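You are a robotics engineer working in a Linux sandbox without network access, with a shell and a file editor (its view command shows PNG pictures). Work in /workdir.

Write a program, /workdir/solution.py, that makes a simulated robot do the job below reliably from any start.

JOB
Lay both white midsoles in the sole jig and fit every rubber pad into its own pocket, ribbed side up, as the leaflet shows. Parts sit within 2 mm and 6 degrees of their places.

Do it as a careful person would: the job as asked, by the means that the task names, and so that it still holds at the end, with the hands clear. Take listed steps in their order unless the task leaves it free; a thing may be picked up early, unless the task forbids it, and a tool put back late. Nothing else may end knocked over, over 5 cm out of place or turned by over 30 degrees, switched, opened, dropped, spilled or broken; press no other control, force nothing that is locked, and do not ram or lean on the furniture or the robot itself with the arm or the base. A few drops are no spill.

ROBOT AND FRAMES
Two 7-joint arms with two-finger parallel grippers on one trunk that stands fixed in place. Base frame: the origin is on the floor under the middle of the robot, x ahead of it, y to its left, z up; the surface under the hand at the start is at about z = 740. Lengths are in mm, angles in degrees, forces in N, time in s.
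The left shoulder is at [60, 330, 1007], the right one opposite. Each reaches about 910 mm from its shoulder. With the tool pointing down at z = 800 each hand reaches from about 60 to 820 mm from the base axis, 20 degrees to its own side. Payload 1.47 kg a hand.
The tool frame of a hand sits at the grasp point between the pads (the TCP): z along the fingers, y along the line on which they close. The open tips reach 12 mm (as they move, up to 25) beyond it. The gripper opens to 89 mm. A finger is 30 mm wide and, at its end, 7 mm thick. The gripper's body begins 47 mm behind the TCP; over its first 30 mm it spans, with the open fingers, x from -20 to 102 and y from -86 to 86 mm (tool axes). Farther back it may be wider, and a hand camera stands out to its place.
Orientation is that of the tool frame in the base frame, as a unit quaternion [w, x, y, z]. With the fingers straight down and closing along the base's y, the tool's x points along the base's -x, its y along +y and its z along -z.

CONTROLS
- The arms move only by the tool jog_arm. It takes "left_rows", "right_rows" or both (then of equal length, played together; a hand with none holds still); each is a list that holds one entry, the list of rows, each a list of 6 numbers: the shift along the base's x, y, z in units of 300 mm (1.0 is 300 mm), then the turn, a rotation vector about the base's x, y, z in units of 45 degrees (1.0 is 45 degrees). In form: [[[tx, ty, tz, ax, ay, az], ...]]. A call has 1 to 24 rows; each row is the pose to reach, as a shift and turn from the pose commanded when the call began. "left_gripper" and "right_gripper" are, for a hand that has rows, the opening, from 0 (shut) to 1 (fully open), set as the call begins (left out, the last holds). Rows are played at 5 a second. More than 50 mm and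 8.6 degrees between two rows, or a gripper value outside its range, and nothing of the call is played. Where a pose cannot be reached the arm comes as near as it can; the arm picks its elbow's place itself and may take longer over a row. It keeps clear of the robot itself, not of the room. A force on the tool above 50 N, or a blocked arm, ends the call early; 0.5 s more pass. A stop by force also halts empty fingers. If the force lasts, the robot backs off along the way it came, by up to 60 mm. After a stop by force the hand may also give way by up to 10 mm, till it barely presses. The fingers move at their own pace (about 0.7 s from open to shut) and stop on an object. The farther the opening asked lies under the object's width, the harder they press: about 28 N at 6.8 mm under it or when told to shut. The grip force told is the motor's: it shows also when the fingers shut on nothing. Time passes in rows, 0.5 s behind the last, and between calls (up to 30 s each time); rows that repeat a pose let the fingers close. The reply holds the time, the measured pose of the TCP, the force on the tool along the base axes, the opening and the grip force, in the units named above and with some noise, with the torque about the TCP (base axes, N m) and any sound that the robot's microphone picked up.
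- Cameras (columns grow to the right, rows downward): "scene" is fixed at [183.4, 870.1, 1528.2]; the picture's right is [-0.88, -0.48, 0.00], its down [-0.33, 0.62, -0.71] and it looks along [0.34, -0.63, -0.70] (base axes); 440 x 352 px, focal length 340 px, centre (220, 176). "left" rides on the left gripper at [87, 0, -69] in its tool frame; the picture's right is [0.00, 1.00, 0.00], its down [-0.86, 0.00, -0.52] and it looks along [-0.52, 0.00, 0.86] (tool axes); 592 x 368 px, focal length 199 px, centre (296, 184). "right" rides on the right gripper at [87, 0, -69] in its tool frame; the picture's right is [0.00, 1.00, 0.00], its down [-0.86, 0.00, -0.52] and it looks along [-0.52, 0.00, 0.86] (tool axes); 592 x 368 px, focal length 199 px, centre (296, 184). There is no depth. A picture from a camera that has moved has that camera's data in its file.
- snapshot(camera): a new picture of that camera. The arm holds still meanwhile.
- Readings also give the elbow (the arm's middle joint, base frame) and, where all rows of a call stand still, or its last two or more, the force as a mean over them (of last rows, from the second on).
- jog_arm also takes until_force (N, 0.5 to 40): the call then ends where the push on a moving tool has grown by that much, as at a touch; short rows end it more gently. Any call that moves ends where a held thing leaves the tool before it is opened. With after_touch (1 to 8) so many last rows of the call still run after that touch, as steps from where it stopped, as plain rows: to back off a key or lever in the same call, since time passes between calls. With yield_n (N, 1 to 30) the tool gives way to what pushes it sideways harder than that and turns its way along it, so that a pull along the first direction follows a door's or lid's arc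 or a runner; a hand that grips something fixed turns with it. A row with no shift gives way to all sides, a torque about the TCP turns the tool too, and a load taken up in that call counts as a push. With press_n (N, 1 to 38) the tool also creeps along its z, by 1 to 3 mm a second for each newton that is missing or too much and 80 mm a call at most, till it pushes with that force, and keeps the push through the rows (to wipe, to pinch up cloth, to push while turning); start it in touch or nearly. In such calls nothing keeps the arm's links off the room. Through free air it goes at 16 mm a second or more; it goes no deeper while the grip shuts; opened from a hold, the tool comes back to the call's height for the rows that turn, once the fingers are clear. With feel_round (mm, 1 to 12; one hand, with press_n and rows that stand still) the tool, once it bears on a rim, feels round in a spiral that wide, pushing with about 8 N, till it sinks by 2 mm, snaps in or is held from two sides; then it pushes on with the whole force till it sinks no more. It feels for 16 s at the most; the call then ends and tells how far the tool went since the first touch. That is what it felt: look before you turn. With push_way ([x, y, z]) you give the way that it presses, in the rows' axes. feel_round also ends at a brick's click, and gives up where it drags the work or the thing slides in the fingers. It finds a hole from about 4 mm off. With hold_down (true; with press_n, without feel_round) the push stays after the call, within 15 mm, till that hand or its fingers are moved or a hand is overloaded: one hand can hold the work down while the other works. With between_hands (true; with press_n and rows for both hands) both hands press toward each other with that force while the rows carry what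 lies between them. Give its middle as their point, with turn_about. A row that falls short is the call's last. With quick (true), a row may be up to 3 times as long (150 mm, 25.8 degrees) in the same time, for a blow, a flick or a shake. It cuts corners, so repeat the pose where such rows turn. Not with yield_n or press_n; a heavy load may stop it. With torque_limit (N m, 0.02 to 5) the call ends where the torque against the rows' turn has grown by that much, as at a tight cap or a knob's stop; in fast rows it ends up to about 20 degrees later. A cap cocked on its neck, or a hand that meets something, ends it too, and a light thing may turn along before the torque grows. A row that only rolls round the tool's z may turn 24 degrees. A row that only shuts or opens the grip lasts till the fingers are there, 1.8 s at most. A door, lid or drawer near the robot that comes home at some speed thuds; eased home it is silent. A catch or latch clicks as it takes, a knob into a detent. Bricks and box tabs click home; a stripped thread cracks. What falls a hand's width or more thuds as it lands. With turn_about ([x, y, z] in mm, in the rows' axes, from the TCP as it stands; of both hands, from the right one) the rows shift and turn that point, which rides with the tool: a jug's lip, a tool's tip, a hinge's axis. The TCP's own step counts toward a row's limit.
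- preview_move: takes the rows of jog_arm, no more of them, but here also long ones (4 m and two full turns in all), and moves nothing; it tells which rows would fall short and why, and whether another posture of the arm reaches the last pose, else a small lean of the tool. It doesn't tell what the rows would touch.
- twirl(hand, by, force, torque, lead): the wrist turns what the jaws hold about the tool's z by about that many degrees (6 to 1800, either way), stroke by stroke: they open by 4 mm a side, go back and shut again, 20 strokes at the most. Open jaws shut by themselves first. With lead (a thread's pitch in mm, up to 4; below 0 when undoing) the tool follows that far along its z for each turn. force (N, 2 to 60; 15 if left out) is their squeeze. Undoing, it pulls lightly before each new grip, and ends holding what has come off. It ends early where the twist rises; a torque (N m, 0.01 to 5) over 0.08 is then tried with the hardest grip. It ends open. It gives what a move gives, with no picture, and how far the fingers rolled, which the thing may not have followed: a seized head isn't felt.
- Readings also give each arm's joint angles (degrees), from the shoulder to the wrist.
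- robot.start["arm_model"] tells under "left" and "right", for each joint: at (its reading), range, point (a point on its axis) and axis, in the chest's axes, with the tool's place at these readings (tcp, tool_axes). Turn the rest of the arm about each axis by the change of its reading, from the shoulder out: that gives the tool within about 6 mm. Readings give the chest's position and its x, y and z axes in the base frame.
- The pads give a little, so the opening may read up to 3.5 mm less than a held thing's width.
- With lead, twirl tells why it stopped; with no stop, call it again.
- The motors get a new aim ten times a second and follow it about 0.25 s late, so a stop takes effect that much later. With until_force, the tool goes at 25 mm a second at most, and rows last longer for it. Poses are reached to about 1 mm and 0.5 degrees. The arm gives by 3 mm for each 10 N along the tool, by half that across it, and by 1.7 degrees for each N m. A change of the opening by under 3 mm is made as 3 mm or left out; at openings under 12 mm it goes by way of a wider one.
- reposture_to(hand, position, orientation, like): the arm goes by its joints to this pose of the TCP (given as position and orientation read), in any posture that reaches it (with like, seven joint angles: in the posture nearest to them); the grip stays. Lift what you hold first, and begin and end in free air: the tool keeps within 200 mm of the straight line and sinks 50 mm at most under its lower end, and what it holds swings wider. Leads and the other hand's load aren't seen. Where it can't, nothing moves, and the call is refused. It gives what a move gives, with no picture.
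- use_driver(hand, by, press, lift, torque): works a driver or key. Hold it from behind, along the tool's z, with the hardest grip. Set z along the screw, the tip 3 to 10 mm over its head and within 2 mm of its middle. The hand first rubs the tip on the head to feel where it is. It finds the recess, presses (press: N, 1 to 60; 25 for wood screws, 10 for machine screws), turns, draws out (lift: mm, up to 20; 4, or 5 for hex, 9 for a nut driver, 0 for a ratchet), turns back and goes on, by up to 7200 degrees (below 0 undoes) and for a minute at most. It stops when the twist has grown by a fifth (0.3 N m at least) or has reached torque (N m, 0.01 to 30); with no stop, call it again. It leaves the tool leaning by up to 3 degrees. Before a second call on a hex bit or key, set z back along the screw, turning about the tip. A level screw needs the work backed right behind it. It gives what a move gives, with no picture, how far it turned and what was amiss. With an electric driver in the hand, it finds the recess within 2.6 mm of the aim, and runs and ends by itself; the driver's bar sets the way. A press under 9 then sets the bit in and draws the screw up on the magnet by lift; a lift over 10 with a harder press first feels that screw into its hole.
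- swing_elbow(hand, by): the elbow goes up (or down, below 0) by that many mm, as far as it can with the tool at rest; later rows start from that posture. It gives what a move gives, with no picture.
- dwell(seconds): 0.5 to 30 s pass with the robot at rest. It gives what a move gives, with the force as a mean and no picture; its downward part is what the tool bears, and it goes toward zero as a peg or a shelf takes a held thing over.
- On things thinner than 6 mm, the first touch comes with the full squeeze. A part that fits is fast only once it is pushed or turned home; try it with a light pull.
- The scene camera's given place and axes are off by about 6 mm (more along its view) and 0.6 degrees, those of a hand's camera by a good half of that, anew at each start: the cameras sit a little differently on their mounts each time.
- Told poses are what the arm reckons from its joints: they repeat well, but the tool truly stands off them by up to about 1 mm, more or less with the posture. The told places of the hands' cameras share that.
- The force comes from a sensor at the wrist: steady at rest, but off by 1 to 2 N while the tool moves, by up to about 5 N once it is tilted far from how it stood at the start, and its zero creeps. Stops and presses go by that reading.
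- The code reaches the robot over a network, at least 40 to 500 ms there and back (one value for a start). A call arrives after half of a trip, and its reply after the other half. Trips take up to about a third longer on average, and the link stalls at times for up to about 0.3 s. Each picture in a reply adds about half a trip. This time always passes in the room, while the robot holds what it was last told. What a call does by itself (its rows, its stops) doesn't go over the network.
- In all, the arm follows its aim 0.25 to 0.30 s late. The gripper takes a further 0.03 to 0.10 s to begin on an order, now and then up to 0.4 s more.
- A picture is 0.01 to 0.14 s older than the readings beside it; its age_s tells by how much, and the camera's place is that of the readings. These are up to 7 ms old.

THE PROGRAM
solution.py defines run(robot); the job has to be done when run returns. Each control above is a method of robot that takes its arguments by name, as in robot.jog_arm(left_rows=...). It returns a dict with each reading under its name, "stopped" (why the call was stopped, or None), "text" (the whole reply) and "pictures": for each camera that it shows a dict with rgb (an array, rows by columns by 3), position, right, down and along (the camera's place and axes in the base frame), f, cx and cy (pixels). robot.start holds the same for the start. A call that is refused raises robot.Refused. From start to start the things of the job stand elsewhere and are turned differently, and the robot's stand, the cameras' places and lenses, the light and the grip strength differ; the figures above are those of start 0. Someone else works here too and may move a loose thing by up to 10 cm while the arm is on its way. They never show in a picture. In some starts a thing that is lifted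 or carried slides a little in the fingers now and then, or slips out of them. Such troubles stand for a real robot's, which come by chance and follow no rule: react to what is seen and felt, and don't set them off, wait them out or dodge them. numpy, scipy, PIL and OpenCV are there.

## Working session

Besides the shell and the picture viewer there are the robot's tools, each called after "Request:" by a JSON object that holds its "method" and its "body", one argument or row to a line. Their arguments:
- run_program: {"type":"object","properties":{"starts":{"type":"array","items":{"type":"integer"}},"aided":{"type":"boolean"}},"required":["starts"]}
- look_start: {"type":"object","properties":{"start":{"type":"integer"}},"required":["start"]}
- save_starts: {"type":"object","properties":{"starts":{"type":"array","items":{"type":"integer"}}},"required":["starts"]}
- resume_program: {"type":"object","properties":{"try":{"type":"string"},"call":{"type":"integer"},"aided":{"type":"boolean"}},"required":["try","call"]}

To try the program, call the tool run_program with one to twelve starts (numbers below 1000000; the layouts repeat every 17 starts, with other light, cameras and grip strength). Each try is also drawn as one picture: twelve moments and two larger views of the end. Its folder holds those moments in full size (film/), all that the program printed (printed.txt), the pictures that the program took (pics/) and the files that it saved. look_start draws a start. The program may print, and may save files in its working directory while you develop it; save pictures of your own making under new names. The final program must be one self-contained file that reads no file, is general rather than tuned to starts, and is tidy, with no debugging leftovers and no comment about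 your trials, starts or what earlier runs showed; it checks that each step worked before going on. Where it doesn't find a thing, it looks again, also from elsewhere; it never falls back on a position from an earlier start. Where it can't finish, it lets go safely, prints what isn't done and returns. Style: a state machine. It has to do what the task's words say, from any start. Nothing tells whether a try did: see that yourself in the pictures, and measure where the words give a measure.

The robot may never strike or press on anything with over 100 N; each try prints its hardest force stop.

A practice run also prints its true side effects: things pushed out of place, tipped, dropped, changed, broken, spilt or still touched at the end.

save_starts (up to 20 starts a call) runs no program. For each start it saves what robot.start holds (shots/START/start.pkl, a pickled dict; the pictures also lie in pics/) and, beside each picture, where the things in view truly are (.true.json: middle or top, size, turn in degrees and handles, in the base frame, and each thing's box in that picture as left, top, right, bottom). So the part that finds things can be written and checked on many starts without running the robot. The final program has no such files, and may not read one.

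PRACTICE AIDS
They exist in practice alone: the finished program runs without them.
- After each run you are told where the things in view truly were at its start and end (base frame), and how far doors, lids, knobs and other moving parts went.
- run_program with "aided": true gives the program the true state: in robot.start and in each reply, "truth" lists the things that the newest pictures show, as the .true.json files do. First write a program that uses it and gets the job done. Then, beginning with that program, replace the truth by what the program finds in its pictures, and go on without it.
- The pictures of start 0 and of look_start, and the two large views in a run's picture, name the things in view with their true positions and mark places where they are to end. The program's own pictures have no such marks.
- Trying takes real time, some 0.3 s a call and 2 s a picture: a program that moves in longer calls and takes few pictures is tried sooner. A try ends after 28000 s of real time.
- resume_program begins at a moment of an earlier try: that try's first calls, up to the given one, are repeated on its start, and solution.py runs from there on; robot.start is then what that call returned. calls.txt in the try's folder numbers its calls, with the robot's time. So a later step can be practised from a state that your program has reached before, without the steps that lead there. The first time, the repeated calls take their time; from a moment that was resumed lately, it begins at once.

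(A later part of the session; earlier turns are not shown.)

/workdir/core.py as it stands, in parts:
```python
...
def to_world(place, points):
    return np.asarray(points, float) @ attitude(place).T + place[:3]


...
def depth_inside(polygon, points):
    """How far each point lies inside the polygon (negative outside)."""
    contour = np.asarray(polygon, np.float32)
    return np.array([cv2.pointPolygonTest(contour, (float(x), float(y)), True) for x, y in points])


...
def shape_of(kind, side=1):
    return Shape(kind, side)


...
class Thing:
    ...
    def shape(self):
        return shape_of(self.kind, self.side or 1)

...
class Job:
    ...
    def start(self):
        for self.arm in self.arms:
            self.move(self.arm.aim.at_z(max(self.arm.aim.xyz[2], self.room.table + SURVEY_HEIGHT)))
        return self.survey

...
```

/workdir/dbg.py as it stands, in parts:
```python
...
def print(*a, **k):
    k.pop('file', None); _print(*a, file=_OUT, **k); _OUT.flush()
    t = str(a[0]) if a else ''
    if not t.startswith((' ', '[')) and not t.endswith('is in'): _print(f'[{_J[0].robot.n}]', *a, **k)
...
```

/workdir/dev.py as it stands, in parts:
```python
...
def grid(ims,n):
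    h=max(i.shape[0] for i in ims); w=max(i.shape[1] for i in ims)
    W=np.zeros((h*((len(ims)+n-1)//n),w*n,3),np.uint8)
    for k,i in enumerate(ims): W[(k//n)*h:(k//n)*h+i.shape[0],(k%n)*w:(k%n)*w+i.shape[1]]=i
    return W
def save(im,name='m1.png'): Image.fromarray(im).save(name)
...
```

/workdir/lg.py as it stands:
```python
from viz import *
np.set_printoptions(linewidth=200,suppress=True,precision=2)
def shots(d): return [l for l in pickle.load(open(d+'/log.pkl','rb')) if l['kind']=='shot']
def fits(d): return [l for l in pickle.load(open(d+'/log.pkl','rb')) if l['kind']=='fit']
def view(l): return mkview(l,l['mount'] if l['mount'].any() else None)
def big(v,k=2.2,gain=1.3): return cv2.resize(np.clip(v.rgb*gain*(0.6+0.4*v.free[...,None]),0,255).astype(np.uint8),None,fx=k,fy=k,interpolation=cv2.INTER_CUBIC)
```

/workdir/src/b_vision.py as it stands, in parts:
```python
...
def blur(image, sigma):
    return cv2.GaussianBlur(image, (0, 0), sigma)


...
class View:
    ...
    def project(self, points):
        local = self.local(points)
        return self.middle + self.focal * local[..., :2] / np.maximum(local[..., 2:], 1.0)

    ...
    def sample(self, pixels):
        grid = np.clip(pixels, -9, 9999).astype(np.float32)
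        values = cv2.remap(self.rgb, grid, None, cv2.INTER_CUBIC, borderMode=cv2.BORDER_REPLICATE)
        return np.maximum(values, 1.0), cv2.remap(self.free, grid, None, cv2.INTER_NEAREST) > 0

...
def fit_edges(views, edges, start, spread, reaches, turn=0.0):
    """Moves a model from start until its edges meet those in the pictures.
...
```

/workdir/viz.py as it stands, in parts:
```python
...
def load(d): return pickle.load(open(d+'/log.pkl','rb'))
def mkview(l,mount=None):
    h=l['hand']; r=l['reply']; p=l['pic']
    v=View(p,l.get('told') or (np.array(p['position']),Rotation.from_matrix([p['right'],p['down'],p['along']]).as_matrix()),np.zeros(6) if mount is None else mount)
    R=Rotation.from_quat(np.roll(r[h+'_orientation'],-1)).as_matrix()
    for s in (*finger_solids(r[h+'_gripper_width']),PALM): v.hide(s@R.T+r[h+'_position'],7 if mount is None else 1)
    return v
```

```bash
cd /workdir && python - <<'E'
from lg import *
P=np.load('pins.npy'); print(P)
j=shape_of('jig')
for p in P.reshape(-1,P.shape[-1]): print(p[:2],[round(float(depth_inside(b,[p[:2]])[0]),1) for b in j.beds.values()])
import json
st=pickle.load(open(glob.glob('shots/*/start.pkl')[0],'rb'))
print([j['range'] for j in (st['arm_model']['left']['joints'] if 'joints' in st['arm_model']['left'] else [])] or st['arm_model']['left'])
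E
grep -h "verify sole" runs/015*/full.txt | tr '\n' ';' | cut -c1-900
```

```text
[[[[ 78  96 102]
   [ 79  96 103]
   [ 79  96 103]
   ...
   [ 83  98 107]
   [ 82  97 108]
   [ 81  97 107]]

  [[ 79  96 103]
   [ 79  96 104]
   [ 79  96 104]
   ...
   [ 84  98 108]
   [ 82  97 107]
   [ 81  97 107]]

  [[ 78  96 104]
   [ 79  96 104]
   [ 79  96 104]
   ...
   [ 83  98 106]
   [ 82  97 107]
   [ 82  97 107]]

  ...

  [[ 90 109 121]
   [ 91 109 123]
   [ 91 109 122]
   ...
   [207 215 208]
   [207 212 205]
   [202 208 201]]

  [[ 90 108 122]
   [ 91 108 122]
   [ 91 109 122]
   ...
   [220 228 219]
   [216 224 215]
   [204 212 206]]

  [[ 90 108 122]
   [ 90 108 122]
   [ 91 108 122]
   ...
   [225 229 220]
   [224 228 218]
   [221 226 216]]]


 [[[ 87  95  93]
   [ 81  88  87]
   [ 77  87  87]
   ...
   [ 84  99 101]
   [ 83  97 102]
   [ 83  97 102]]

  [[ 89  97  94]
   [ 81  90  90]
   [ 78  88  90]
   ...
   [ 83  97 101]
   [ 82  97 101]
   [ 82  96 100]]

  [[ 93 100  98]
   [ 84  91  92]
   [ 79  89  90]
   ...
   [ 82  96  99]
   [ 81  96  99]
   [ 81  96  99]]

  ...

  [[115 126 126]
   [109 123 126]
   [105 122 127]
   ...
   [186 196 191]
   [189 198 192]
   [195 201 197]]

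  [[112 123 125]
   [108 121 125]
   [103 122 127]
   ...
   [181 190 184]
   [179 189 185]
   [183 195 188]]

  [[110 124 125]
   [108 119 122]
   [102 120 126]
   ...
   [171 176 170]
   [173 180 174]
   [181 190 185]]]


 [[[ 40  45  42]
   [ 42  48  45]
   [ 47  51  50]
   ...
   [100 117 122]
   [102 116 121]
   [102 117 122]]

  [[ 40  45  42]
   [ 43  48  45]
   [ 47  51  50]
   ...
   [ 96 115 120]
   [ 96 115 120]
   [ 96 114 121]]

  [[ 40  45  42]
   [ 43  48  45]
   [ 47  52  50]
   ...
   [ 94 113 119]
   [ 94 113 120]
   [ 94 112 120]]

  ...

  [[ 99 104 100]
   [ 99 104 100]
   [108 111 105]
   ...
   [140 150 149]
   [135 146 146]
   [140 150 147]]

  [[ 99 105 101]
   [100 105 101]
   [108 111 105]
   ...
   [128 137 141]
   [133 144 143]
   [142 152 149]]

  [[101 106 101]
   [100 106 101]
   [108 112 105]
   ...
   [150 159 155]
   [152 162 159]
   [147 157 162]]]]
[78 96] [-96.9, -5.7]
[79 96] [-97.9, -6.3]
[79 96] [-97.9, -6.3]
[79 96] [-97.9, -6.3]
[79 96] [-97.9, -6.3]
[79 96] [-97.9, -6.3]
[79 96] [-97.9, -6.3]
[79 96] [-97.9, -6.3]
[80 96] [-98.8, -7.0]
[80 96] [-98.8, -7.0]
[80 96] [-98.8, -7.0]
[80 96] [-98.8, -7.0]
[80 96] [-98.8, -7.0]
[80 96] [-98.8, -7.0]
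[80 95] [-98.6, -6.3]
[80 95] [-98.6, -6.3]
[80 94] [-98.4, -5.6]
[80 94] [-98.4, -5.6]
[80 93] [-98.2, -5.0]
[80 93] [-98.2, -5.0]
[81 92] [-99.0, -5.2]
[80 91] [-97.8, -3.8]
[79 92] [-97.0, -3.6]
[79 92] [-97.0, -3.6]
[79 93] [-97.2, -4.2]
[80 93] [-98.2, -5.0]
[81 94] [-99.4, -6.4]
[81 94] [-99.4, -6.4]
[81 95] [-99.6, -7.0]
[81 94] [-99.4, -6.4]
[81 93] [-99.2, -5.8]
[81 93] [-99.2, -5.8]
[81 94] [-99.4, -6.4]
[81 94] [-99.4, -6.4]
[81 94] [-99.4, -6.4]
[80 96] [-98.8, -7.0]
[81 96] [-99.8, -7.7]
[80 95] [-98.6, -6.3]
[80 96] [-98.8, -7.0]
[83 96] [-101.8, -9.2]
[82 96] [-100.8, -8.4]
[82 96] [-100.8, -8.4]
[81 96] [-99.8, -7.7]
[81 95] [-99.6, -7.0]
[81 95] [-99.6, -7.0]
[80 94] [-98.4, -5.6]
[81 94] [-99.4, -6.4]
[81 94] [-99.4, -6.4]
[81 94] [-99.4, -6.4]
[81 94] [-99.4, -6.4]
[81 96] [-99.8, -7.7]
[81 96] [-99.8, -7.7]
[81 96] [-99.8, -7.7]
[81 96] [-99.8, -7.7]
[81 96] [-99.8, -7.7]
[81 96] [-99.8, -7.7]
[81 96] [-99.8, -7.7]
[81 96] [-99.8, -7.7]
[81 96] [-99.8, -7.7]
[82 96] [-100.8, -8.4]
[81 96] [-99.8, -7.7]
[81 96] [-99.8, -7.7]
[81 96] [-99.8, -7.7]
[81 96] [-99.8, -7.7]
[81 96] [-99.8, -7.7]
[81 96] [-99.8, -7.7]
[81 96] [-99.8, -7.7]
[82 96] [-100.8, -8.4]
[84 96] [-102.7, -10.0]
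[84 96] [-102.7, -10.0]
[84 96] [-102.7, -10.0]
[84 97] [-103.0, -10.6]
[85 97] [-103.9, -11.4]
[85 97] [-103.9, -11.4]
[85 98] [-104.2, -12.0]
[85 99] [-104.4, -12.7]
[84 97] [-103.0, -10.6]
[85 98] [-104.2, -12.0]
[84 98] [-103.2, -11.2]
[84 97] [-103.0, -10.6]
[84 96] [-102.7, -10.0]
[84 95] [-102.5, -9.4]
[83 95] [-101.5, -8.6]
[83 94] [-101.3, -8.0]
[81 94] [-99.4, -6.4]
[81 94] [-99.4, -6.4]
[82 95] [-100.6, -7.8]
[82 96] [-100.8, -8.4]
[83 97] [-102.0, -9.8]
[83 99] [-102.5, -11.2]
[84 99] [-103.5, -11.9]
[ 84 100] [-103.7, -12.6]
[ 84 100] [-103.7, -12.6]
[ 86 100] [-105.6, -14.1]
[ 86 100] [-105.6, -14.1]
[ 85 100] [-104.7, -13.3]
[85 99] [-104.4, -12.7]
[ 85 100] [-104.7, -13.3]
[85 99] [-104.4, -12.7]
[84 99] [-103.5, -11.9]
[84 99] [-103.5, -11.9]
[84 99] [-103.5, -11.9]
[85 99] [-104.4, -12.7]
[84 99] [-103.5, -11.9]
[85 99] [-104.4, -12.7]
[85 99] [-104.4, -12.7]
[ 85 100] [-104.7, -13.3]
[ 86 100] [-105.6, -14.1]
[ 86 100] [-105.6, -14.1]
[86 99] [-105.4, -13.4]
[87 99] [-106.4, -14.2]
[86 99] [-105.4, -13.4]
[87 99] [-106.4, -14.2]
[ 87 100] [-106.6, -14.8]
[ 87 101] [-106.9, -15.5]
[ 87 101] [-106.9, -15.5]
[ 85 101] [-104.9, -14.0]
[84 99] [-103.5, -11.9]
[85 99] [-104.4, -12.7]
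[ 85 100] [-104.7, -13.3]
[ 84 100] [-103.7, -12.6]
[ 85 100] [-104.7, -13.3]
[ 87 102] [-107.1, -16.2]
[ 87 101] [-106.9, -15.5]
[ 87 100] [-106.6, -14.8]
[ 86 100] [-105.6, -14.1]
[ 85 100] [-104.7, -13.3]
[ 85 100] [-104.7, -13.3]
[ 87 100] [-106.6, -14.8]
[ 87 100] [-106.6, -14.8]
[ 87 100] [-106.6, -14.8]
[87 99] [-106.4, -14.2]
[86 97] [-104.9, -12.2]
[86 97] [-104.9, -12.2]
[87 97] [-105.9, -13.0]
[87 97] [-105.9, -13.0]
[87 98] [-106.1, -13.6]
[87 99] [-106.4, -14.2]
[87 99] [-106.4, -14.2]
[86 99] [-105.4, -13.4]
[85 99] [-104.4, -12.7]
[84 99] [-103.5, -11.9]
[85 99] [-104.4, -12.7]
[85 99] [-104.4, -12.7]
[84 99] [-103.5, -11.9]
[84 99] [-103.5, -11.9]
[ 86 100] [-105.6, -14.1]
[ 86 100] [-105.6, -14.1]
[ 86 101] [-105.9, -14.7]
[ 86 101] [-105.9, -14.7]
[ 86 100] [-105.6, -14.1]
[ 85 100] [-104.7, -13.3]
[85 99] [-104.4, -12.7]
[85 99] [-104.4, -12.7]
[85 99] [-104.4, -12.7]
[85 99] [-104.4, -12.7]
[86 99] [-105.4, -13.4]
[85 99] [-104.4, -12.7]
[84 99] [-103.5, -11.9]
[85 99] [-104.4, -12.7]
[85 99] [-104.4, -12.7]
[86 99] [-105.4, -13.4]
[86 99] [-105.4, -13.4]
[86 99] [-105.4, -13.4]
[85 99] [-104.4, -12.7]
[85 99] [-104.4, -12.7]
[85 99] [-104.4, -12.7]
[ 85 100] [-104.7, -13.3]
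[ 85 101] [-104.9, -14.0]
[ 85 101] [-104.9, -14.0]
[ 85 102] [-105.2, -14.8]
[ 84 100] [-103.7, -12.6]
[84 99] [-103.5, -11.9]
[84 99] [-103.5, -11.9]
[85 99] [-104.4, -12.7]
[85 98] [-104.2, -12.0]
[85 99] [-104.4, -12.7]
[85 99] [-104.4, -12.7]
[86 98] [-105.2, -12.8]
[85 98] [-104.2, -12.0]
[86 98] [-105.2, -12.8]
[85 98] [-104.2, -12.0]
[85 97] [-103.9, -11.4]
[85 98] [-104.2, -12.0]
[85 99] [-104.4, -12.7]
[85 99] [-104.4, -12.7]
[84 98] [-103.2, -11.2]
[85 99] [-104.4, -12.7]
[85 99] [-104.4, -12.7]
[85 98] [-104.2, -12.0]
[84 97] [-103.0, -10.6]
[85 99] [-104.4, -12.7]
[85 99] [-104.4, -12.7]
[85 99] [-104.4, -12.7]
[86 99] [-105.4, -13.4]
[87 99] [-106.4, -14.2]
[87 99] [-106.4, -14.2]
[ 86 100] [-105.6, -14.1]
[86 99] [-105.4, -13.4]
[85 99] [-104.4, -12.7]
[85 99] [-104.4, -12.7]
[85 99] [-104.4, -12.7]
[85 99] [-104.4, -12.7]
[85 99] [-104.4, -12.7]
[85 99] [-104.4, -12.7]
[85 99] [-104.4, -12.7]
[86 99] [-105.4, -13.4]
[86 99] [-105.4, -13.4]
[86 99] [-105.4, -13.4]
[ 86 100] [-105.6, -14.1]
[ 87 102] [-107.1, -16.2]
[ 87 102] [-107.1, -16.2]
[ 87 102] [-107.1, -16.2]
[ 87 102] [-107.1, -16.2]
[ 87 102] [-107.1, -16.2]
[ 87 101] [-106.9, -15.5]
[85 99] [-104.4, -12.7]
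[84 99] [-103.5, -11.9]
[83 99] [-102.5, -11.2]
[84 99] [-103.5, -11.9]
[84 99] [-103.5, -11.9]
[84 99] [-103.5, -11.9]
[84 99] [-103.5, -11.9]
[84 99] [-103.5, -11.9]
[84 99] [-103.5, -11.9]
[ 85 100] [-104.7, -13.3]
[ 85 100] [-104.7, -13.3]
[84 99] [-103.5, -11.9]
[84 99] [-103.5, -11.9]
[ 85 100] [-104.7, -13.3]
[ 85 100] [-104.7, -13.3]
[ 85 101] [-104.9, -14.0]
[ 87 101] [-106.9, -15.5]
[ 87 100] [-106.6, -14.8]
[ 87 100] [-106.6, -14.8]
[ 87 101] [-106.9, -15.5]
[ 86 100] [-105.6, -14.1]
[85 99] [-104.4, -12.7]
[ 85 100] [-104.7, -13.3]
[84 99] [-103.5, -11.9]
[84 99] [-103.5, -11.9]
[84 98] [-103.2, -11.2]
[84 98] [-103.2, -11.2]
[84 98] [-103.2, -11.2]
[84 99] [-103.5, -11.9]
[85 99] [-104.4, -12.7]
[ 85 100] [-104.7, -13.3]
[86 99] [-105.4, -13.4]
[86 99] [-105.4, -13.4]
[86 99] [-105.4, -13.4]
[ 86 100] [-105.6, -14.1]
[ 86 101] [-105.9, -14.7]
[ 87 100] [-106.6, -14.8]
[ 87 100] [-106.6, -14.8]
[ 87 100] [-106.6, -14.8]
[87 99] [-106.4, -14.2]
[ 87 101] [-106.9, -15.5]
[ 87 100] [-106.6, -14.8]
[ 87 100] [-106.6, -14.8]
[ 87 100] [-106.6, -14.8]
[ 87 100] [-106.6, -14.8]
[ 86 100] [-105.6, -14.1]
[ 85 101] [-104.9, -14.0]
[ 85 100] [-104.7, -13.3]
[85 99] [-104.4, -12.7]
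[85 99] [-104.4, -12.7]
[84 99] [-103.5, -11.9]
[84 99] [-103.5, -11.9]
[84 99] [-103.5, -11.9]
[84 99] [-103.5, -11.9]
[83 99] [-102.5, -11.2]
[83 99] [-102.5, -11.2]
[83 99] [-102.5, -11.2]
[84 99] [-103.5, -11.9]
[85 99] [-104.4, -12.7]
[85 99] [-104.4, -12.7]
[84 99] [-103.5, -11.9]
[ 84 100] [-103.7, -12.6]
[85 99] [-104.4, -12.7]
[86 99] [-105.4, -13.4]
[ 85 100] [-104.7, -13.3]
[ 85 100] [-104.7, -13.3]
[ 86 101] [-105.9, -14.7]
[ 86 101] [-105.9, -14.7]
[ 87 101] [-106.9, -15.5]
[ 87 102] [-107.1, -16.2]
[ 87 101] [-106.9, -15.5]
[ 86 101] [-105.9, -14.7]
[ 86 100] [-105.6, -14.1]
[ 85 100] [-104.7, -13.3]
[ 86 100] [-105.6, -14.1]
[ 87 100] [-106.6, -14.8]
[ 87 100] [-106.6, -14.8]
[86 99] [-105.4, -13.4]
[85 99] [-104.4, -12.7]
[86 99] [-105.4, -13.4]
[86 99] [-105.4, -13.4]
[ 86 100] [-105.6, -14.1]
[86 99] [-105.4, -13.4]
[ 86 100] [-105.6, -14.1]
[ 86 100] [-105.6, -14.1]
[ 87 100] [-106.6, -14.8]
[ 87 100] [-106.6, -14.8]
[87 99] [-106.4, -14.2]
[87 99] [-106.4, -14.2]
[87 99] [-106.4, -14.2]
[ 87 100] [-106.6, -14.8]
[86 99] [-105.4, -13.4]
[ 85 100] [-104.7, -13.3]
[ 84 100] [-103.7, -12.6]
[84 99] [-103.5, -11.9]
[84 99] [-103.5, -11.9]
[84 98] [-103.2, -11.2]
[83 97] [-102.0, -9.8]
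[83 98] [-102.2, -10.5]
[84 98] [-103.2, -11.2]
[84 99] [-103.5, -11.9]
[85 98] [-104.2, -12.0]
[85 98] [-104.2, -12.0]
[84 99] [-103.5, -11.9]
[ 85 100] [-104.7, -13.3]
[ 86 101] [-105.9, -14.7]
[ 86 101] [-105.9, -14.7]
[ 85 101] [-104.9, -14.0]
[85 99] [-104.4, -12.7]
[86 99] [-105.4, -13.4]
[85 99] [-104.4, -12.7]
[85 98] [-104.2, -12.0]
[85 97] [-103.9, -11.4]
[84 98] [-103.2, -11.2]
[84 98] [-103.2, -11.2]
[84 98] [-103.2, -11.2]
[84 99] [-103.5, -11.9]
[84 99] [-103.5, -11.9]
[84 99] [-103.5, -11.9]
[84 99] [-103.5, -11.9]
[85 99] [-104.4, -12.7]
[ 85 100] [-104.7, -13.3]
[ 86 100] [-105.6, -14.1]
[ 85 100] [-104.7, -13.3]
[85 99] [-104.4, -12.7]
[85 99] [-104.4, -12.7]
[85 97] [-103.9, -11.4]
[84 98] [-103.2, -11.2]
[84 99] [-103.5, -11.9]
[84 99] [-103.5, -11.9]
[84 99] [-103.5, -11.9]
[84 99] [-103.5, -11.9]
[84 99] [-103.5, -11.9]
[84 97] [-103.0, -10.6]
[83 97] [-102.0, -9.8]
[84 96] [-102.7, -10.0]
[84 96] [-102.7, -10.0]
[83 96] [-101.8, -9.2]
[83 97] [-102.0, -9.8]
[83 96] [-101.8, -9.2]
[83 96] [-101.8, -9.2]
[84 97] [-103.0, -10.6]
[84 97] [-103.0, -10.6]
[83 97] [-102.0, -9.8]
[83 98] [-102.2, -10.5]
[84 97] [-103.0, -10.6]
[85 99] [-104.4, -12.7]
[84 99] [-103.5, -11.9]
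[84 99] [-103.5, -11.9]
[84 99] [-103.5, -11.9]
[84 98] [-103.2, -11.2]
[85 97] [-103.9, -11.4]
[84 97] [-103.0, -10.6]
[83 96] [-101.8, -9.2]
[82 96] [-100.8, -8.4]
[82 95] [-100.6, -7.8]
[80 94] [-98.4, -5.6]
[81 94] [-99.4, -6.4]
[81 94] [-99.4, -6.4]
[81 94] [-99.4, -6.4]
[81 93] [-99.2, -5.8]
[81 93] [-99.2, -5.8]
[81 94] [-99.4, -6.4]
[82 94] [-100.4, -7.2]
[81 94] [-99.4, -6.4]
[83 94] [-101.3, -8.0]
[83 94] [-101.3, -8.0]
[84 95] [-102.5, -9.4]
[84 96] [-102.7, -10.0]
[84 96] [-102.7, -10.0]
[84 96] [-102.7, -10.0]
[84 97] [-103.0, -10.6]
[85 97] [-103.9, -11.4]
[84 98] [-103.2, -11.2]
[84 98] [-103.2, -11.2]
[85 98] [-104.2, -12.0]
[84 97] [-103.0, -10.6]
[85 97] [-103.9, -11.4]
[85 97] [-103.9, -11.4]
[86 97] [-104.9, -12.2]
[85 97] [-103.9, -11.4]
[84 97] [-103.0, -10.6]
[84 97] [-103.0, -10.6]
[86 99] [-105.4, -13.4]
[87 99] [-106.4, -14.2]
[ 87 100] [-106.6, -14.8]
[ 86 100] [-105.6, -14.1]
[87 99] [-106.4, -14.2]
[ 88 100] [-107.6, -15.6]
[ 88 100] [-107.6, -15.6]
[ 87 100] [-106.6, -14.8]
[ 87 100] [-106.6, -14.8]
[87 99] [-106.4, -14.2]
[87 99] [-106.4, -14.2]
[87 98] [-106.1, -13.6]
[84 97] [-103.0, -10.6]
[84 96] [-102.7, -10.0]
[84 99] [-103.5, -11.9]
[84 98] [-103.2, -11.2]
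[84 98] [-103.2, -11.2]
[84 96] [-102.7, -10.0]
[83 96] [-101.8, -9.2]
[83 97] [-102.0, -9.8]
[83 97] [-102.0, -9.8]
[83 99] [-102.5, -11.2]
[84 99] [-103.5, -11.9]
[84 99] [-103.5, -11.9]
[84 98] [-103.2, -11.2]
[84 97] [-103.0, -10.6]
[84 98] [-103.2, -11.2]
[84 97] [-103.0, -10.6]
[84 98] [-103.2, -11.2]
[84 99] [-103.5, -11.9]
[85 99] [-104.4, -12.7]
[84 97] [-103.0, -10.6]
[84 96] [-102.7, -10.0]
[84 96] [-102.7, -10.0]
[84 96] [-102.7, -10.0]
[82 96] [-100.8, -8.4]
[81 96] [-99.8, -7.7]
[81 97] [-100.1, -8.4]
[81 97] [-100.1, -8.4]
[81 97] [-100.1, -8.4]
[82 98] [-101.3, -9.8]
[82 98] [-101.3, -9.8]
[82 99] [-101.5, -10.5]
[81 99] [-100.6, -9.9]
[ 83 100] [-102.7, -12.0]
[84 98] [-103.2, -11.2]
[84 97] [-103.0, -10.6]
[84 98] [-103.2, -11.2]
[84 98] [-103.2, -11.2]
[84 97] [-103.0, -10.6]
[84 97] [-103.0, -10.6]
[82 97] [-101.0, -9.1]
[81 96] [-99.8, -7.7]
[82 95] [-100.6, -7.8]
[81 94] [-99.4, -6.4]
[81 94] [-99.4, -6.4]
[81 93] [-99.2, -5.8]
[80 94] [-98.4, -5.6]
[80 94] [-98.4, -5.6]
[80 94] [-98.4, -5.6]
[79 94] [-97.4, -4.8]
[79 94] [-97.4, -4.8]
[79 94] [-97.4, -4.8]
[79 93] [-97.2, -4.2]
[79 93] [-97.2, -4.2]
[78 93] [-96.2, -3.4]
[78 93] [-96.2, -3.4]
[79 93] [-97.2, -4.2]
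[79 93] [-97.2, -4.2]
[78 93] [-96.2, -3.4]
[78 93] [-96.2, -3.4]
[78 93] [-96.2, -3.4]
[78 93] [-96.2, -3.4]
[78 93] [-96.2, -3.4]
[79 93] [-97.2, -4.2]
[79 93] [-97.2, -4.2]
[78 93] [-96.2, -3.4]
[80 94] [-98.4, -5.6]
[80 94] [-98.4, -5.6]
[81 94] [-99.4, -6.4]
[81 94] [-99.4, -6.4]
[80 94] [-98.4, -5.6]
[80 96] [-98.8, -7.0]
[80 95] [-98.6, -6.3]
[79 94] [-97.4, -4.8]
[80 93] [-98.2, -5.0]
[81 93] [-99.2, -5.8]
[81 93] [-99.2, -5.8]
[80 93] [-98.2, -5.0]
[79 93] [-97.2, -4.2]
[79 93] [-97.2, -4.2]
[80 93] [-98.2, -5.0]
[79 93] [-97.2, -4.2]
[79 94] [-97.4, -4.8]
[79 94] [-97.4, -4.8]
[79 94] [-97.4, -4.8]
[80 95] [-98.6, -6.3]
[80 96] [-98.8, -7.0]
[81 96] [-99.8, -7.7]
[81 96] [-99.8, -7.7]
[81 96] [-99.8, -7.7]
[81 95] [-99.6, -7.0]
[82 95] [-100.6, -7.8]
[81 96] [-99.8, -7.7]
[81 95] [-99.6, -7.0]
[81 96] [-99.8, -7.7]
[81 96] [-99.8, -7.7]
[81 96] [-99.8, -7.7]
[81 95] [-99.6, -7.0]
[81 96] [-99.8, -7.7]
[81 96] [-99.8, -7.7]
[81 96] [-99.8, -7.7]
[81 96] [-99.8, -7.7]
[81 95] [-99.6, -7.0]
[81 95] [-99.6, -7.0]
[80 95] [-98.6, -6.3]
[80 95] [-98.6, -6.3]
[79 94] [-97.4, -4.8]
[79 94] [-97.4, -4.8]
[79 94] [-97.4, -4.8]
[80 94] [-98.4, -5.6]
[80 94] [-98.4, -5.6]
[81 94] [-99.4, -6.4]
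[80 94] [-98.4, -5.6]
[80 95] [-98.6, -6.3]
[81 96] [-99.8, -7.7]
[81 96] [-99.8, -7.7]
[81 96] [-99.8, -7.7]
[81 96] [-99.8, -7.7]
[81 96] [-99.8, -7.7]
[80 96] [-98.8, -7.0]
[79 95] [-97.6, -5.6]
[80 94] [-98.4, -5.6]
[81 94] [-99.4, -6.4]
[81 95] [-99.6, -7.0]
[80 95] [-98.6, -6.3]
[81 96] [-99.8, -7.7]
[82 96] [-100.8, -8.4]
[81 96] [-99.8, -7.7]
[81 96] [-99.8, -7.7]
[82 96] [-100.8, -8.4]
[82 97] [-101.0, -9.1]
[82 98] [-101.3, -9.8]
[83 98] [-102.2, -10.5]
[84 99] [-103.5, -11.9]
[84 99] [-103.5, -11.9]
[84 99] [-103.5, -11.9]
[84 98] [-103.2, -11.2]
< truncated lines 699-1897132 >
...]
[160 168] [-198.2, -114.6]
[156 164] [-192.9, -108.9]
[156 165] [-193.3, -109.6]
[156 166] [-193.7, -110.3]
[156 165] [-193.3, -109.6]
[150 159] [-185.3, -101.1]
[141 153] [-174.7, -90.4]
[134 145] [-165.1, -79.9]
[130 141] [-159.9, -74.2]
[129 141] [-159.0, -73.5]
[129 140] [-158.6, -72.8]
[127 138] [-156.0, -70.0]
[125 135] [-153.1, -66.5]
[118 128] [-144.2, -56.6]
[113 123] [-137.9, -49.5]
[108 118] [-131.7, -42.5]
[104 118] [-127.9, -39.5]
[103 117] [-126.6, -38.1]
[113 125] [-138.5, -50.9]
[115 128] [-141.4, -54.4]
[111 121] [-135.4, -46.7]
[109 120] [-133.2, -44.5]
[109 120] [-133.2, -44.5]
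[110 120] [-134.2, -45.3]
[111 120] [-135.2, -46.1]
[114 126] [-139.8, -52.3]
[112 123] [-137.0, -48.8]
[114 123] [-138.9, -50.3]
[114 123] [-138.9, -50.3]
[114 123] [-138.9, -50.3]
[113 123] [-137.9, -49.5]
[112 122] [-136.7, -48.1]
[111 121] [-135.4, -46.7]
[111 120] [-135.2, -46.1]
[109 120] [-133.2, -44.5]
[108 118] [-131.7, -42.5]
[108 117] [-131.4, -41.9]
[105 117] [-128.6, -39.6]
[102 113] [-124.6, -34.7]
[101 112] [-123.3, -33.3]
[ 99 113] [-121.7, -32.4]
[100 114] [-122.9, -33.8]
[101 114] [-123.9, -34.6]
[102 115] [-125.1, -36.0]
[102 115] [-125.1, -36.0]
[102 114] [-124.9, -35.3]
[103 114] [-125.8, -36.1]
[105 117] [-128.6, -39.6]
[107 117] [-130.5, -41.1]
[107 118] [-130.8, -41.7]
[107 118] [-130.8, -41.7]
[108 119] [-132.0, -43.1]
[115 126] [-140.7, -53.0]
[115 125] [-140.4, -52.4]
[115 125] [-140.4, -52.4]
[114 124] [-139.2, -50.9]
[111 123] [-136.0, -48.0]
[110 120] [-134.2, -45.3]
[108 119] [-132.0, -43.1]
[106 117] [-129.5, -40.3]
[104 117] [-127.6, -38.8]
[104 116] [-127.3, -38.2]
[102 114] [-124.9, -35.3]
[102 115] [-125.1, -36.0]
[102 115] [-125.1, -36.0]
[102 116] [-125.4, -36.7]
[102 117] [-125.7, -37.4]
[104 118] [-127.9, -39.5]
[106 119] [-130.1, -41.6]
[106 119] [-130.1, -41.6]
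[107 120] [-131.3, -43.1]
[108 119] [-132.0, -43.1]
[112 125] [-137.6, -50.1]
[109 121] [-133.5, -45.2]
[110 122] [-134.8, -46.6]
[112 126] [-137.9, -50.8]
[112 126] [-137.9, -50.8]
[111 125] [-136.6, -49.4]
[111 125] [-136.6, -49.4]
[111 125] [-136.6, -49.4]
[111 125] [-136.6, -49.4]
[112 126] [-137.9, -50.8]
[112 125] [-137.6, -50.1]
[112 124] [-137.3, -49.4]
[112 123] [-137.0, -48.8]
[113 125] [-138.5, -50.9]
[114 126] [-139.8, -52.3]
[113 127] [-139.1, -52.2]
[111 126] [-136.9, -50.1]
[112 125] [-137.6, -50.1]
[114 126] [-139.8, -52.3]
[114 126] [-139.8, -52.3]
[113 126] [-138.8, -51.5]
[112 124] [-137.3, -49.4]
[111 123] [-136.0, -48.0]
[110 122] [-134.8, -46.6]
[109 123] [-134.1, -46.6]
[109 123] [-134.1, -46.6]
[110 122] [-134.8, -46.6]
[111 123] [-136.0, -48.0]
[111 122] [-135.7, -47.4]
[111 123] [-136.0, -48.0]
[111 123] [-136.0, -48.0]
[111 125] [-136.6, -49.4]
[111 126] [-136.9, -50.1]
[112 126] [-137.9, -50.8]
[111 126] [-136.9, -50.1]
[110 126] [-136.0, -49.4]
[110 124] [-135.4, -48.0]
[109 123] [-134.1, -46.6]
[108 122] [-132.8, -45.2]
[108 121] [-132.6, -44.5]
[109 122] [-133.8, -45.9]
[111 122] [-135.7, -47.4]
[110 123] [-135.1, -47.3]
[111 123] [-136.0, -48.0]
[111 123] [-136.0, -48.0]
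[110 123] [-135.1, -47.3]
[110 125] [-135.7, -48.7]
[111 127] [-137.2, -50.8]
[112 126] [-137.9, -50.8]
[114 126] [-139.8, -52.3]
[114 125] [-139.5, -51.6]
[113 125] [-138.5, -50.9]
[113 125] [-138.5, -50.9]
[112 124] [-137.3, -49.4]
[111 125] [-136.6, -49.4]
[113 125] [-138.5, -50.9]
[113 126] [-138.8, -51.5]
[113 127] [-139.1, -52.2]
[113 127] [-139.1, -52.2]
[112 126] [-137.9, -50.8]
[111 126] [-136.9, -50.1]
[110 123] [-135.1, -47.3]
[108 121] [-132.6, -44.5]
[109 122] [-133.8, -45.9]
[111 123] [-136.0, -48.0]
[111 125] [-136.6, -49.4]
[112 126] [-137.9, -50.8]
[111 125] [-136.6, -49.4]
[113 126] [-138.8, -51.5]
[114 127] [-140.1, -52.9]
[113 126] [-138.8, -51.5]
[112 123] [-137.0, -48.8]
[111 124] [-136.3, -48.7]
[113 125] [-138.5, -50.9]
[114 126] [-139.8, -52.3]
[115 127] [-141.0, -53.7]
[114 128] [-140.4, -53.6]
[114 127] [-140.1, -52.9]
[113 127] [-139.1, -52.2]
[114 127] [-140.1, -52.9]
[114 128] [-140.4, -53.6]
[114 129] [-140.7, -54.3]
[115 130] [-142.0, -55.7]
[115 129] [-141.7, -55.1]
[113 127] [-139.1, -52.2]
[111 126] [-136.9, -50.1]
[110 124] [-135.4, -48.0]
[109 124] [-134.4, -47.3]
[110 125] [-135.7, -48.7]
[112 126] [-137.9, -50.8]
[113 128] [-139.5, -52.9]
[114 128] [-140.4, -53.6]
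[114 128] [-140.4, -53.6]
[114 127] [-140.1, -52.9]
[114 128] [-140.4, -53.6]
[114 129] [-140.7, -54.3]
[114 128] [-140.4, -53.6]
[114 129] [-140.7, -54.3]
[116 129] [-142.6, -55.8]
[115 129] [-141.7, -55.1]
[115 129] [-141.7, -55.1]
[116 130] [-143.0, -56.5]
[117 132] [-144.6, -58.6]
[118 132] [-145.5, -59.3]
[118 132] [-145.5, -59.3]
[120 133] [-147.7, -61.4]
[120 134] [-148.1, -62.1]
[121 133] [-148.7, -62.2]
[120 132] [-147.4, -60.7]
[120 132] [-147.4, -60.7]
[119 132] [-146.4, -60.0]
[119 131] [-146.1, -59.3]
[118 131] [-145.2, -58.6]
[118 131] [-145.2, -58.6]
[117 132] [-144.6, -58.6]
[116 130] [-143.0, -56.5]
[117 132] [-144.6, -58.6]
[118 132] [-145.5, -59.3]
[120 133] [-147.7, -61.4]
[120 134] [-148.1, -62.1]
[120 134] [-148.1, -62.1]
[118 132] [-145.5, -59.3]
[117 131] [-144.2, -57.9]
[117 129] [-143.6, -56.5]
[117 130] [-143.9, -57.2]
[118 131] [-145.2, -58.6]
[117 130] [-143.9, -57.2]
[117 133] [-144.9, -59.3]
[117 135] [-145.6, -60.7]
[117 135] [-145.6, -60.7]
[117 135] [-145.6, -60.7]
[117 133] [-144.9, -59.3]
[120 134] [-148.1, -62.1]
[119 134] [-147.1, -61.4]
[119 134] [-147.1, -61.4]
[119 135] [-147.5, -62.1]
[119 135] [-147.5, -62.1]
[118 135] [-146.5, -61.4]
[118 134] [-146.2, -60.7]
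[118 134] [-146.2, -60.7]
[118 132] [-145.5, -59.3]
[117 132] [-144.6, -58.6]
[117 132] [-144.6, -58.6]
[117 132] [-144.6, -58.6]
[116 131] [-143.3, -57.2]
[117 132] [-144.6, -58.6]
[116 132] [-143.6, -57.9]
[117 131] [-144.2, -57.9]
[117 132] [-144.6, -58.6]
[118 132] [-145.5, -59.3]
[119 133] [-146.8, -60.7]
[118 133] [-145.8, -60.0]
[117 133] [-144.9, -59.3]
[117 133] [-144.9, -59.3]
[118 134] [-146.2, -60.7]
[117 133] [-144.9, -59.3]
[117 132] [-144.6, -58.6]
[117 131] [-144.2, -57.9]
[117 131] [-144.2, -57.9]
[116 130] [-143.0, -56.5]
[116 130] [-143.0, -56.5]
[115 130] [-142.0, -55.7]
[115 130] [-142.0, -55.7]
[114 129] [-140.7, -54.3]
[114 128] [-140.4, -53.6]
[114 129] [-140.7, -54.3]
[115 129] [-141.7, -55.1]
[116 130] [-143.0, -56.5]
[117 131] [-144.2, -57.9]
[117 131] [-144.2, -57.9]
[116 129] [-142.6, -55.8]
[117 131] [-144.2, -57.9]
[118 132] [-145.5, -59.3]
[118 132] [-145.5, -59.3]
[120 133] [-147.7, -61.4]
[120 134] [-148.1, -62.1]
[120 134] [-148.1, -62.1]
[118 134] [-146.2, -60.7]
[118 135] [-146.5, -61.4]
[118 134] [-146.2, -60.7]
[117 133] [-144.9, -59.3]
[118 133] [-145.8, -60.0]
[118 132] [-145.5, -59.3]
[117 132] [-144.6, -58.6]
[117 133] [-144.9, -59.3]
[117 134] [-145.3, -60.0]
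[118 133] [-145.8, -60.0]
[117 132] [-144.6, -58.6]
[117 133] [-144.9, -59.3]
[117 133] [-144.9, -59.3]
[116 132] [-143.6, -57.9]
[117 132] [-144.6, -58.6]
[117 133] [-144.9, -59.3]
[117 132] [-144.6, -58.6]
[117 132] [-144.6, -58.6]
[117 134] [-145.3, -60.0]
[115 135] [-143.7, -59.4]
[115 133] [-143.0, -57.9]
[117 133] [-144.9, -59.3]
[117 135] [-145.6, -60.7]
[122 138] [-151.4, -66.4]
[126 141] [-156.2, -71.3]
[126 141] [-156.2, -71.3]
[124 140] [-154.0, -69.2]
[123 138] [-152.3, -67.1]
[122 138] [-151.4, -66.4]
[121 136] [-149.7, -64.2]
[121 135] [-149.4, -63.5]
[121 135] [-149.4, -63.5]
[121 135] [-149.4, -63.5]
[122 136] [-150.6, -64.9]
[122 137] [-151.0, -65.6]
[121 136] [-149.7, -64.2]
[121 136] [-149.7, -64.2]
[121 136] [-149.7, -64.2]
[122 137] [-151.0, -65.6]
[122 137] [-151.0, -65.6]
[123 137] [-151.9, -66.4]
[124 137] [-152.9, -67.1]
[124 136] [-152.5, -66.4]
[126 137] [-154.7, -68.5]
[135 144] [-165.7, -79.9]
[140 151] [-172.9, -88.3]
[138 152] [-171.5, -87.6]
[144 158] [-179.4, -96.1]
[150 163] [-187.0, -103.8]
[157 169] [-195.9, -113.1]
[168 180] [-210.7, -128.6]
[176 188] [-221.5, -139.9]
[177 188] [-222.4, -140.6]
[173 182] [-216.1, -133.6]
[178 184] [-221.4, -138.6]
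[176 187] [-221.0, -139.2]
[175 188] [-220.6, -139.2]
[175 186] [-219.7, -137.8]
[180 185] [-223.6, -140.8]
[185 190] [-230.4, -147.9]
[188 198] [-236.8, -155.5]
[195 204] [-245.9, -164.7]
[195 204] [-245.9, -164.7]
[195 204] [-245.9, -164.7]
[194 204] [-245.0, -164.0]
[194 204] [-245.0, -164.0]
[198 204] [-248.5, -166.9]
[198 205] [-249.0, -167.6]
[198 208] [-250.4, -169.6]
[197 205] [-248.1, -166.8]
[190 198] [-238.6, -157.0]
[183 189] [-228.2, -145.7]
[174 183] [-217.4, -135.0]
[169 178] [-210.7, -128.0]
[167 174] [-207.1, -123.8]
[160 168] [-198.2, -114.6]
[153 165] [-190.6, -107.4]
[156 165] [-193.3, -109.6]
[159 173] [-199.5, -117.3]
[160 174] [-200.8, -118.7]
[162 175] [-203.1, -120.8]
[166 178] [-208.0, -125.8]
[174 180] [-216.0, -133.0]
[171 176] [-211.6, -128.1]
[168 178] [-209.8, -127.2]
[168 180] [-210.7, -128.6]
[171 182] [-214.3, -132.2]
[177 187] [-221.9, -139.9]
[177 189] [-222.9, -141.3]
[183 195] [-231.0, -149.8]
[187 192] [-233.1, -150.7]
[183 196] [-231.5, -150.5]
[181 193] [-228.3, -147.0]
[175 185] [-219.2, -137.1]
[183 195] [-231.0, -149.8]
[190 199] [-239.1, -157.6]
[192 202] [-242.3, -161.2]
[197 206] [-248.6, -167.5]
[197 206] [-248.6, -167.5]
[192 202] [-242.3, -161.2]
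[192 202] [-242.3, -161.2]
[190 201] [-240.0, -159.0]
[186 196] [-234.1, -152.7]
[184 192] [-230.4, -148.5]
[174 184] [-217.9, -135.7]
[167 177] [-208.4, -125.8]
[168 178] [-209.8, -127.2]
[173 183] [-216.5, -134.3]
[176 186] [-220.6, -138.5]
[175 187] [-220.2, -138.5]
[174 187] [-219.3, -137.8]
[173 186] [-217.9, -136.4]
[174 185] [-218.3, -136.4]
[174 183] [-217.4, -135.0]
[180 186] [-224.1, -141.5]
[183 188] [-227.7, -145.0]
[177 182] [-219.6, -136.6]
[186 192] [-232.2, -149.9]
[188 196] [-235.9, -154.1]
[191 198] [-239.5, -157.7]
[193 201] [-242.7, -161.2]
[194 198] [-242.1, -159.9]
[195 205] [-246.3, -165.4]
[196 205] [-247.2, -166.1]
[196 207] [-248.2, -167.5]
[198 206] [-249.5, -168.3]
[198 206] [-249.5, -168.3]
[197 204] [-247.6, -166.2]
[196 204] [-246.7, -165.4]
[196 206] [-247.7, -166.8]
[195 206] [-246.8, -166.1]
[195 205] [-246.3, -165.4]
[195 205] [-246.3, -165.4]
[195 205] [-246.3, -165.4]
[195 205] [-246.3, -165.4]
[197 205] [-248.1, -166.8]
[195 204] [-245.9, -164.7]
[196 204] [-246.7, -165.4]
[195 204] [-245.9, -164.7]
[195 203] [-245.4, -164.0]
[187 190] [-232.2, -149.3]
[183 191] [-229.1, -147.1]
[192 196] [-239.4, -157.1]
[192 202] [-242.3, -161.2]
[192 202] [-242.3, -161.2]
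[192 203] [-242.7, -161.8]
[193 204] [-244.1, -163.3]
[194 204] [-245.0, -164.0]
[187 195] [-234.5, -152.7]
[185 197] [-233.7, -152.6]
[186 192] [-232.2, -149.9]
[186 197] [-234.6, -153.4]
[185 197] [-233.7, -152.6]
[186 195] [-233.6, -152.0]
[189 198] [-237.7, -156.2]
[192 201] [-241.8, -160.5]
[199 205] [-249.8, -168.3]
[194 204] [-245.0, -164.0]
[192 200] [-241.3, -159.8]
[199 207] [-250.8, -169.7]
[198 207] [-249.9, -168.9]
[200 210] [-253.1, -172.5]
[201 209] [-253.5, -172.5]
[199 208] [-251.3, -170.4]
[198 204] [-248.5, -166.9]
[198 204] [-248.5, -166.9]
[195 198] [-243.0, -160.6]
[195 199] [-243.5, -161.3]
[192 198] [-240.3, -158.4]
[190 198] [-238.6, -157.0]
[193 203] [-243.6, -162.6]
[192 199] [-240.8, -159.1]
[188 195] [-235.4, -153.4]
[192 203] [-242.7, -161.8]
[192 202] [-242.3, -161.2]
[193 201] [-242.7, -161.2]
[194 201] [-243.5, -161.9]
[195 202] [-244.9, -163.3]
[191 199] [-239.9, -158.4]
[180 190] [-226.0, -144.2]
[170 181] [-212.9, -130.7]
[164 177] [-205.8, -123.6]
[162 174] [-202.6, -120.1]
[171 183] [-214.7, -132.8]
[181 191] [-227.3, -145.6]
[182 192] [-228.7, -147.0]
[181 192] [-227.8, -146.3]
[181 192] [-227.8, -146.3]
[183 194] [-230.5, -149.1]
[185 195] [-232.8, -151.3]
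[186 197] [-234.6, -153.4]
[177 189] [-222.9, -141.3]
[187 198] [-236.0, -154.8]
[177 188] [-222.4, -140.6]
[165 173] [-204.9, -121.6]
[175 182] [-217.8, -135.1]
[175 186] [-219.7, -137.8]
[172 186] [-217.0, -135.7]
[171 185] [-215.7, -134.2]
[168 182] [-211.6, -130.0]
[174 184] [-217.9, -135.7]
[178 188] [-223.3, -141.4]
[171 181] [-213.8, -131.5]
[162 173] [-202.2, -119.4]
[153 163] [-189.7, -106.0]
[150 162] [-186.6, -103.2]
[153 163] [-189.7, -106.0]
[159 169] [-197.7, -114.5]
[167 177] [-208.4, -125.8]
[165 179] [-207.6, -125.8]
[167 180] [-209.8, -127.9]
[166 177] [-207.5, -125.1]
[166 180] [-208.9, -127.2]
[171 183] [-214.7, -132.8]
[189 195] [-236.3, -154.2]
[196 204] [-246.7, -165.4]
[199 206] [-250.3, -169.0]
[201 206] [-252.1, -170.5]
[201 210] [-254.0, -173.2]
[200 210] [-253.1, -172.5]
[199 209] [-251.8, -171.1]
[199 207] [-250.8, -169.7]
[199 207] [-250.8, -169.7]
[200 208] [-252.2, -171.1]
[200 210] [-253.1, -172.5]
[200 210] [-253.1, -172.5]
[199 209] [-251.8, -171.1]
[200 210] [-253.1, -172.5]
[200 210] [-253.1, -172.5]
[201 209] [-253.5, -172.5]
[199 208] [-251.3, -170.4]
[196 204] [-246.7, -165.4]
[188 198] [-236.8, -155.5]
[185 198] [-234.2, -153.3]
[184 194] [-231.4, -149.8]
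[182 189] [-227.3, -145.0]
[183 190] [-228.6, -146.4]
[193 200] [-242.2, -160.5]
[196 204] [-246.7, -165.4]
[195 204] [-245.9, -164.7]
[192 201] [-241.8, -160.5]
[192 202] [-242.3, -161.2]
[192 201] [-241.8, -160.5]
[191 200] [-240.4, -159.1]
[189 198] [-237.7, -156.2]
[189 196] [-236.7, -154.9]
[186 194] [-233.2, -151.3]
[183 191] [-229.1, -147.1]
[178 188] [-223.3, -141.4]
[174 187] [-219.3, -137.8]
[174 187] [-219.3, -137.8]
[173 186] [-217.9, -136.4]
[172 185] [-216.6, -135.0]
[169 183] [-213.0, -131.4]
[170 183] [-213.9, -132.1]
[172 185] [-216.6, -135.0]
[172 185] [-216.6, -135.0]
[173 185] [-217.4, -135.7]
[174 185] [-218.3, -136.4]
[168 180] [-210.7, -128.6]
[167 177] [-208.4, -125.8]
[147 156] [-181.4, -96.9]
[138 147] [-169.6, -84.2]
[137 147] [-168.6, -83.4]
[135 144] [-165.7, -79.9]
[135 144] [-165.7, -79.9]
[143 153] [-176.5, -91.9]
[150 159] [-185.3, -101.1]
[152 162] [-188.4, -104.6]
[147 157] [-181.8, -97.5]
{'at': [33.12, -20.74, -17.63, 128.44, -6.47, 71.51, -161.38], 'range': [[-175.0, 175.0], [-116.0, 118.0], [-175.0, 175.0], [-3.0, 181.0], [-175.0, 175.0], [-95.0, 178.0], [-175.0, 175.0]], 'point': [[60.0, 330.0, 0.0], [60.0, 330.0, 0.0], [-26.9, 386.7, 274.0], [21.0, 374.4, 291.7], [354.7, 271.2, 256.1], [354.7, 271.2, 256.1], [426.7, 246.9, 159.1]], 'axis': [[0.0, 0.0, -1.0], [0.5464, 0.8375, 0.0], [0.2966, -0.1935, -0.9352], [0.2835, 0.953, -0.1073], [-0.8987, 0.303, 0.3171], [0.3194, 0.9476, -0.0004], [0.0002, 0.0004, 1.0]], 'slides': [False, False, False, False, False, False, False], 'tcp': [426.7, 246.8, 9.3], 'tool_axes': [[-1.0, 0.0001, 0.0002], [0.0001, 1.0, -0.0004], [-0.0002, -0.0004, -1.0]]}
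   verify sole 1 True 0.06 0.5;   verify sole -1 True 0.65 0.1;   verify sole 1 True 0.46 0.2;   verify sole -1 True 0.58 0.2;   verify sole 1 True 1.42 0.1;   verify sole -1 True 0.98 0.8;   verify sole 1 True 0.5 0.2;   verify sole -1 True 0.94 0.0;   verify sole 1 True 0.23 0.1;   verify sole -1 True 0.68 0.3;   verify sole 1 True 0.41 0.1;   verify sole -1 True 0.94 0.1;   verify sole 1 True 2.68 0.5;   verify sole -1 True 2.27 1.3;   verify sole 1 True 0.34 0.0;   verify sole -1 True 0.35 0.3;   verify sole 1 True 1.86 0.6;   verify sole -1 True 0.91 1.1;
```

View /workdir/runs/015_start2/film.png

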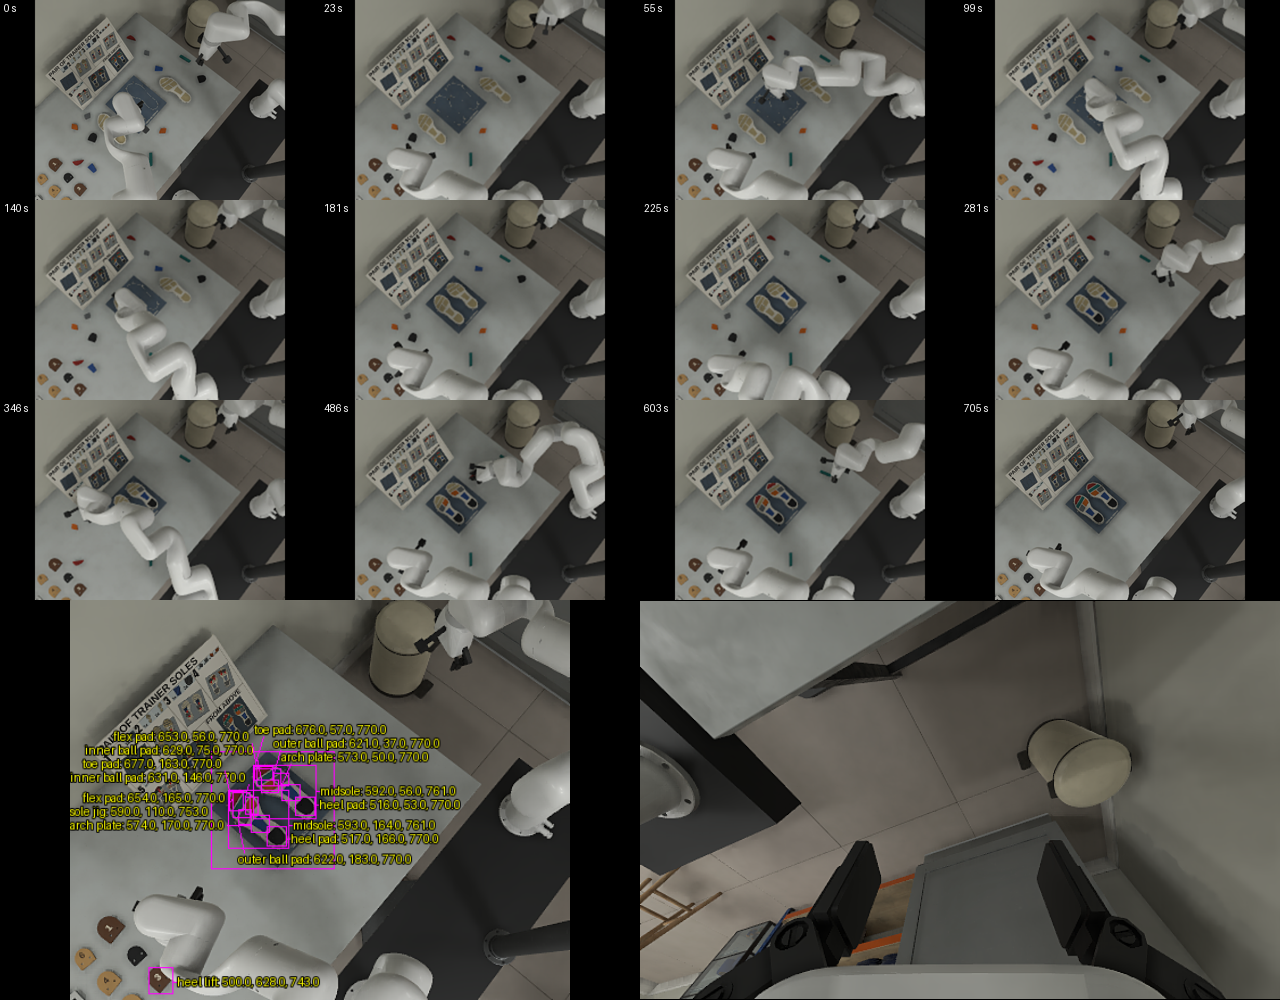

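```bash
cd /workdir && cat > t21.py <<'E'
from lg import *
acc={z:[] for z in (12,19,26)}
for d in ['runs/015_start2','runs/015_start3','runs/015_start4','runs/015_start6']:
    S=shots(d); mounts={l['hand']:l['mount'] for l in S}
    for l in S:
        if l['state'] not in('calibrate','gauge_bed') or l['soles']: continue
        v=mkview(l,mounts[l['hand']]); j=shape_of('jig')
        f=fit_edges([v],list(j.lines.values()),l['jig'],(9,9,1,4,.2,.2),(9,6,3,2,1.5))
        if f.quality<.8: continue
        x,y=np.meshgrid(np.arange(-120,120,.25),np.arange(125,-125,-.25))
        for z in acc:
            c,ok=v.sample(v.project(to_world(f.place,np.dstack([x,y,0*x+z]))))
            acc[z].append((c/np.median(c)).mean(2).astype(np.float32))
M={z:np.mean(a,0) for z,a in acc.items()}; print(len(acc[12]))
m=blur(M[26],4); pk=(m==cv2.dilate(m,np.ones((61,61))))&(m-blur(M[26],16)>.25)
P=np.array([(x[r,c],y[r,c]) for r,c in zip(*np.nonzero(pk))])
for p in P[:16]: print(p,[round(float(depth_inside(b,[p])[0]),1) for b in j.beds.values()])
im=[cv2.cvtColor(np.clip(a*90,0,255).astype(np.uint8),cv2.COLOR_GRAY2RGB)[:,:480] for a in (M[12],M[26])]
dev.save(dev.grid(im,2))
E
python t21.py | head -20
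```

```text
37
[-23.25  97.75] [-4.6, -44.8]
[23.   97.75] [-44.5, -4.8]
[-78.25  93.75] [-4.1, -96.6]
[77.75 93.5 ] [-96.1, -3.6]
[10. 47.] [-24.9, -5.0]
[-10.25  46.75] [-4.7, -25.1]
[-98.5  41.5] [-4.5, -113.5]
[98. 41.] [-113.0, -4.0]
[-78.   -96.25] [-4.8, -109.1]
[-33.75 -96.25] [-4.7, -66.2]
[ 33.5  -96.25] [-66.0, -4.9]
[ 77.5  -96.25] [-108.6, -4.4]
```

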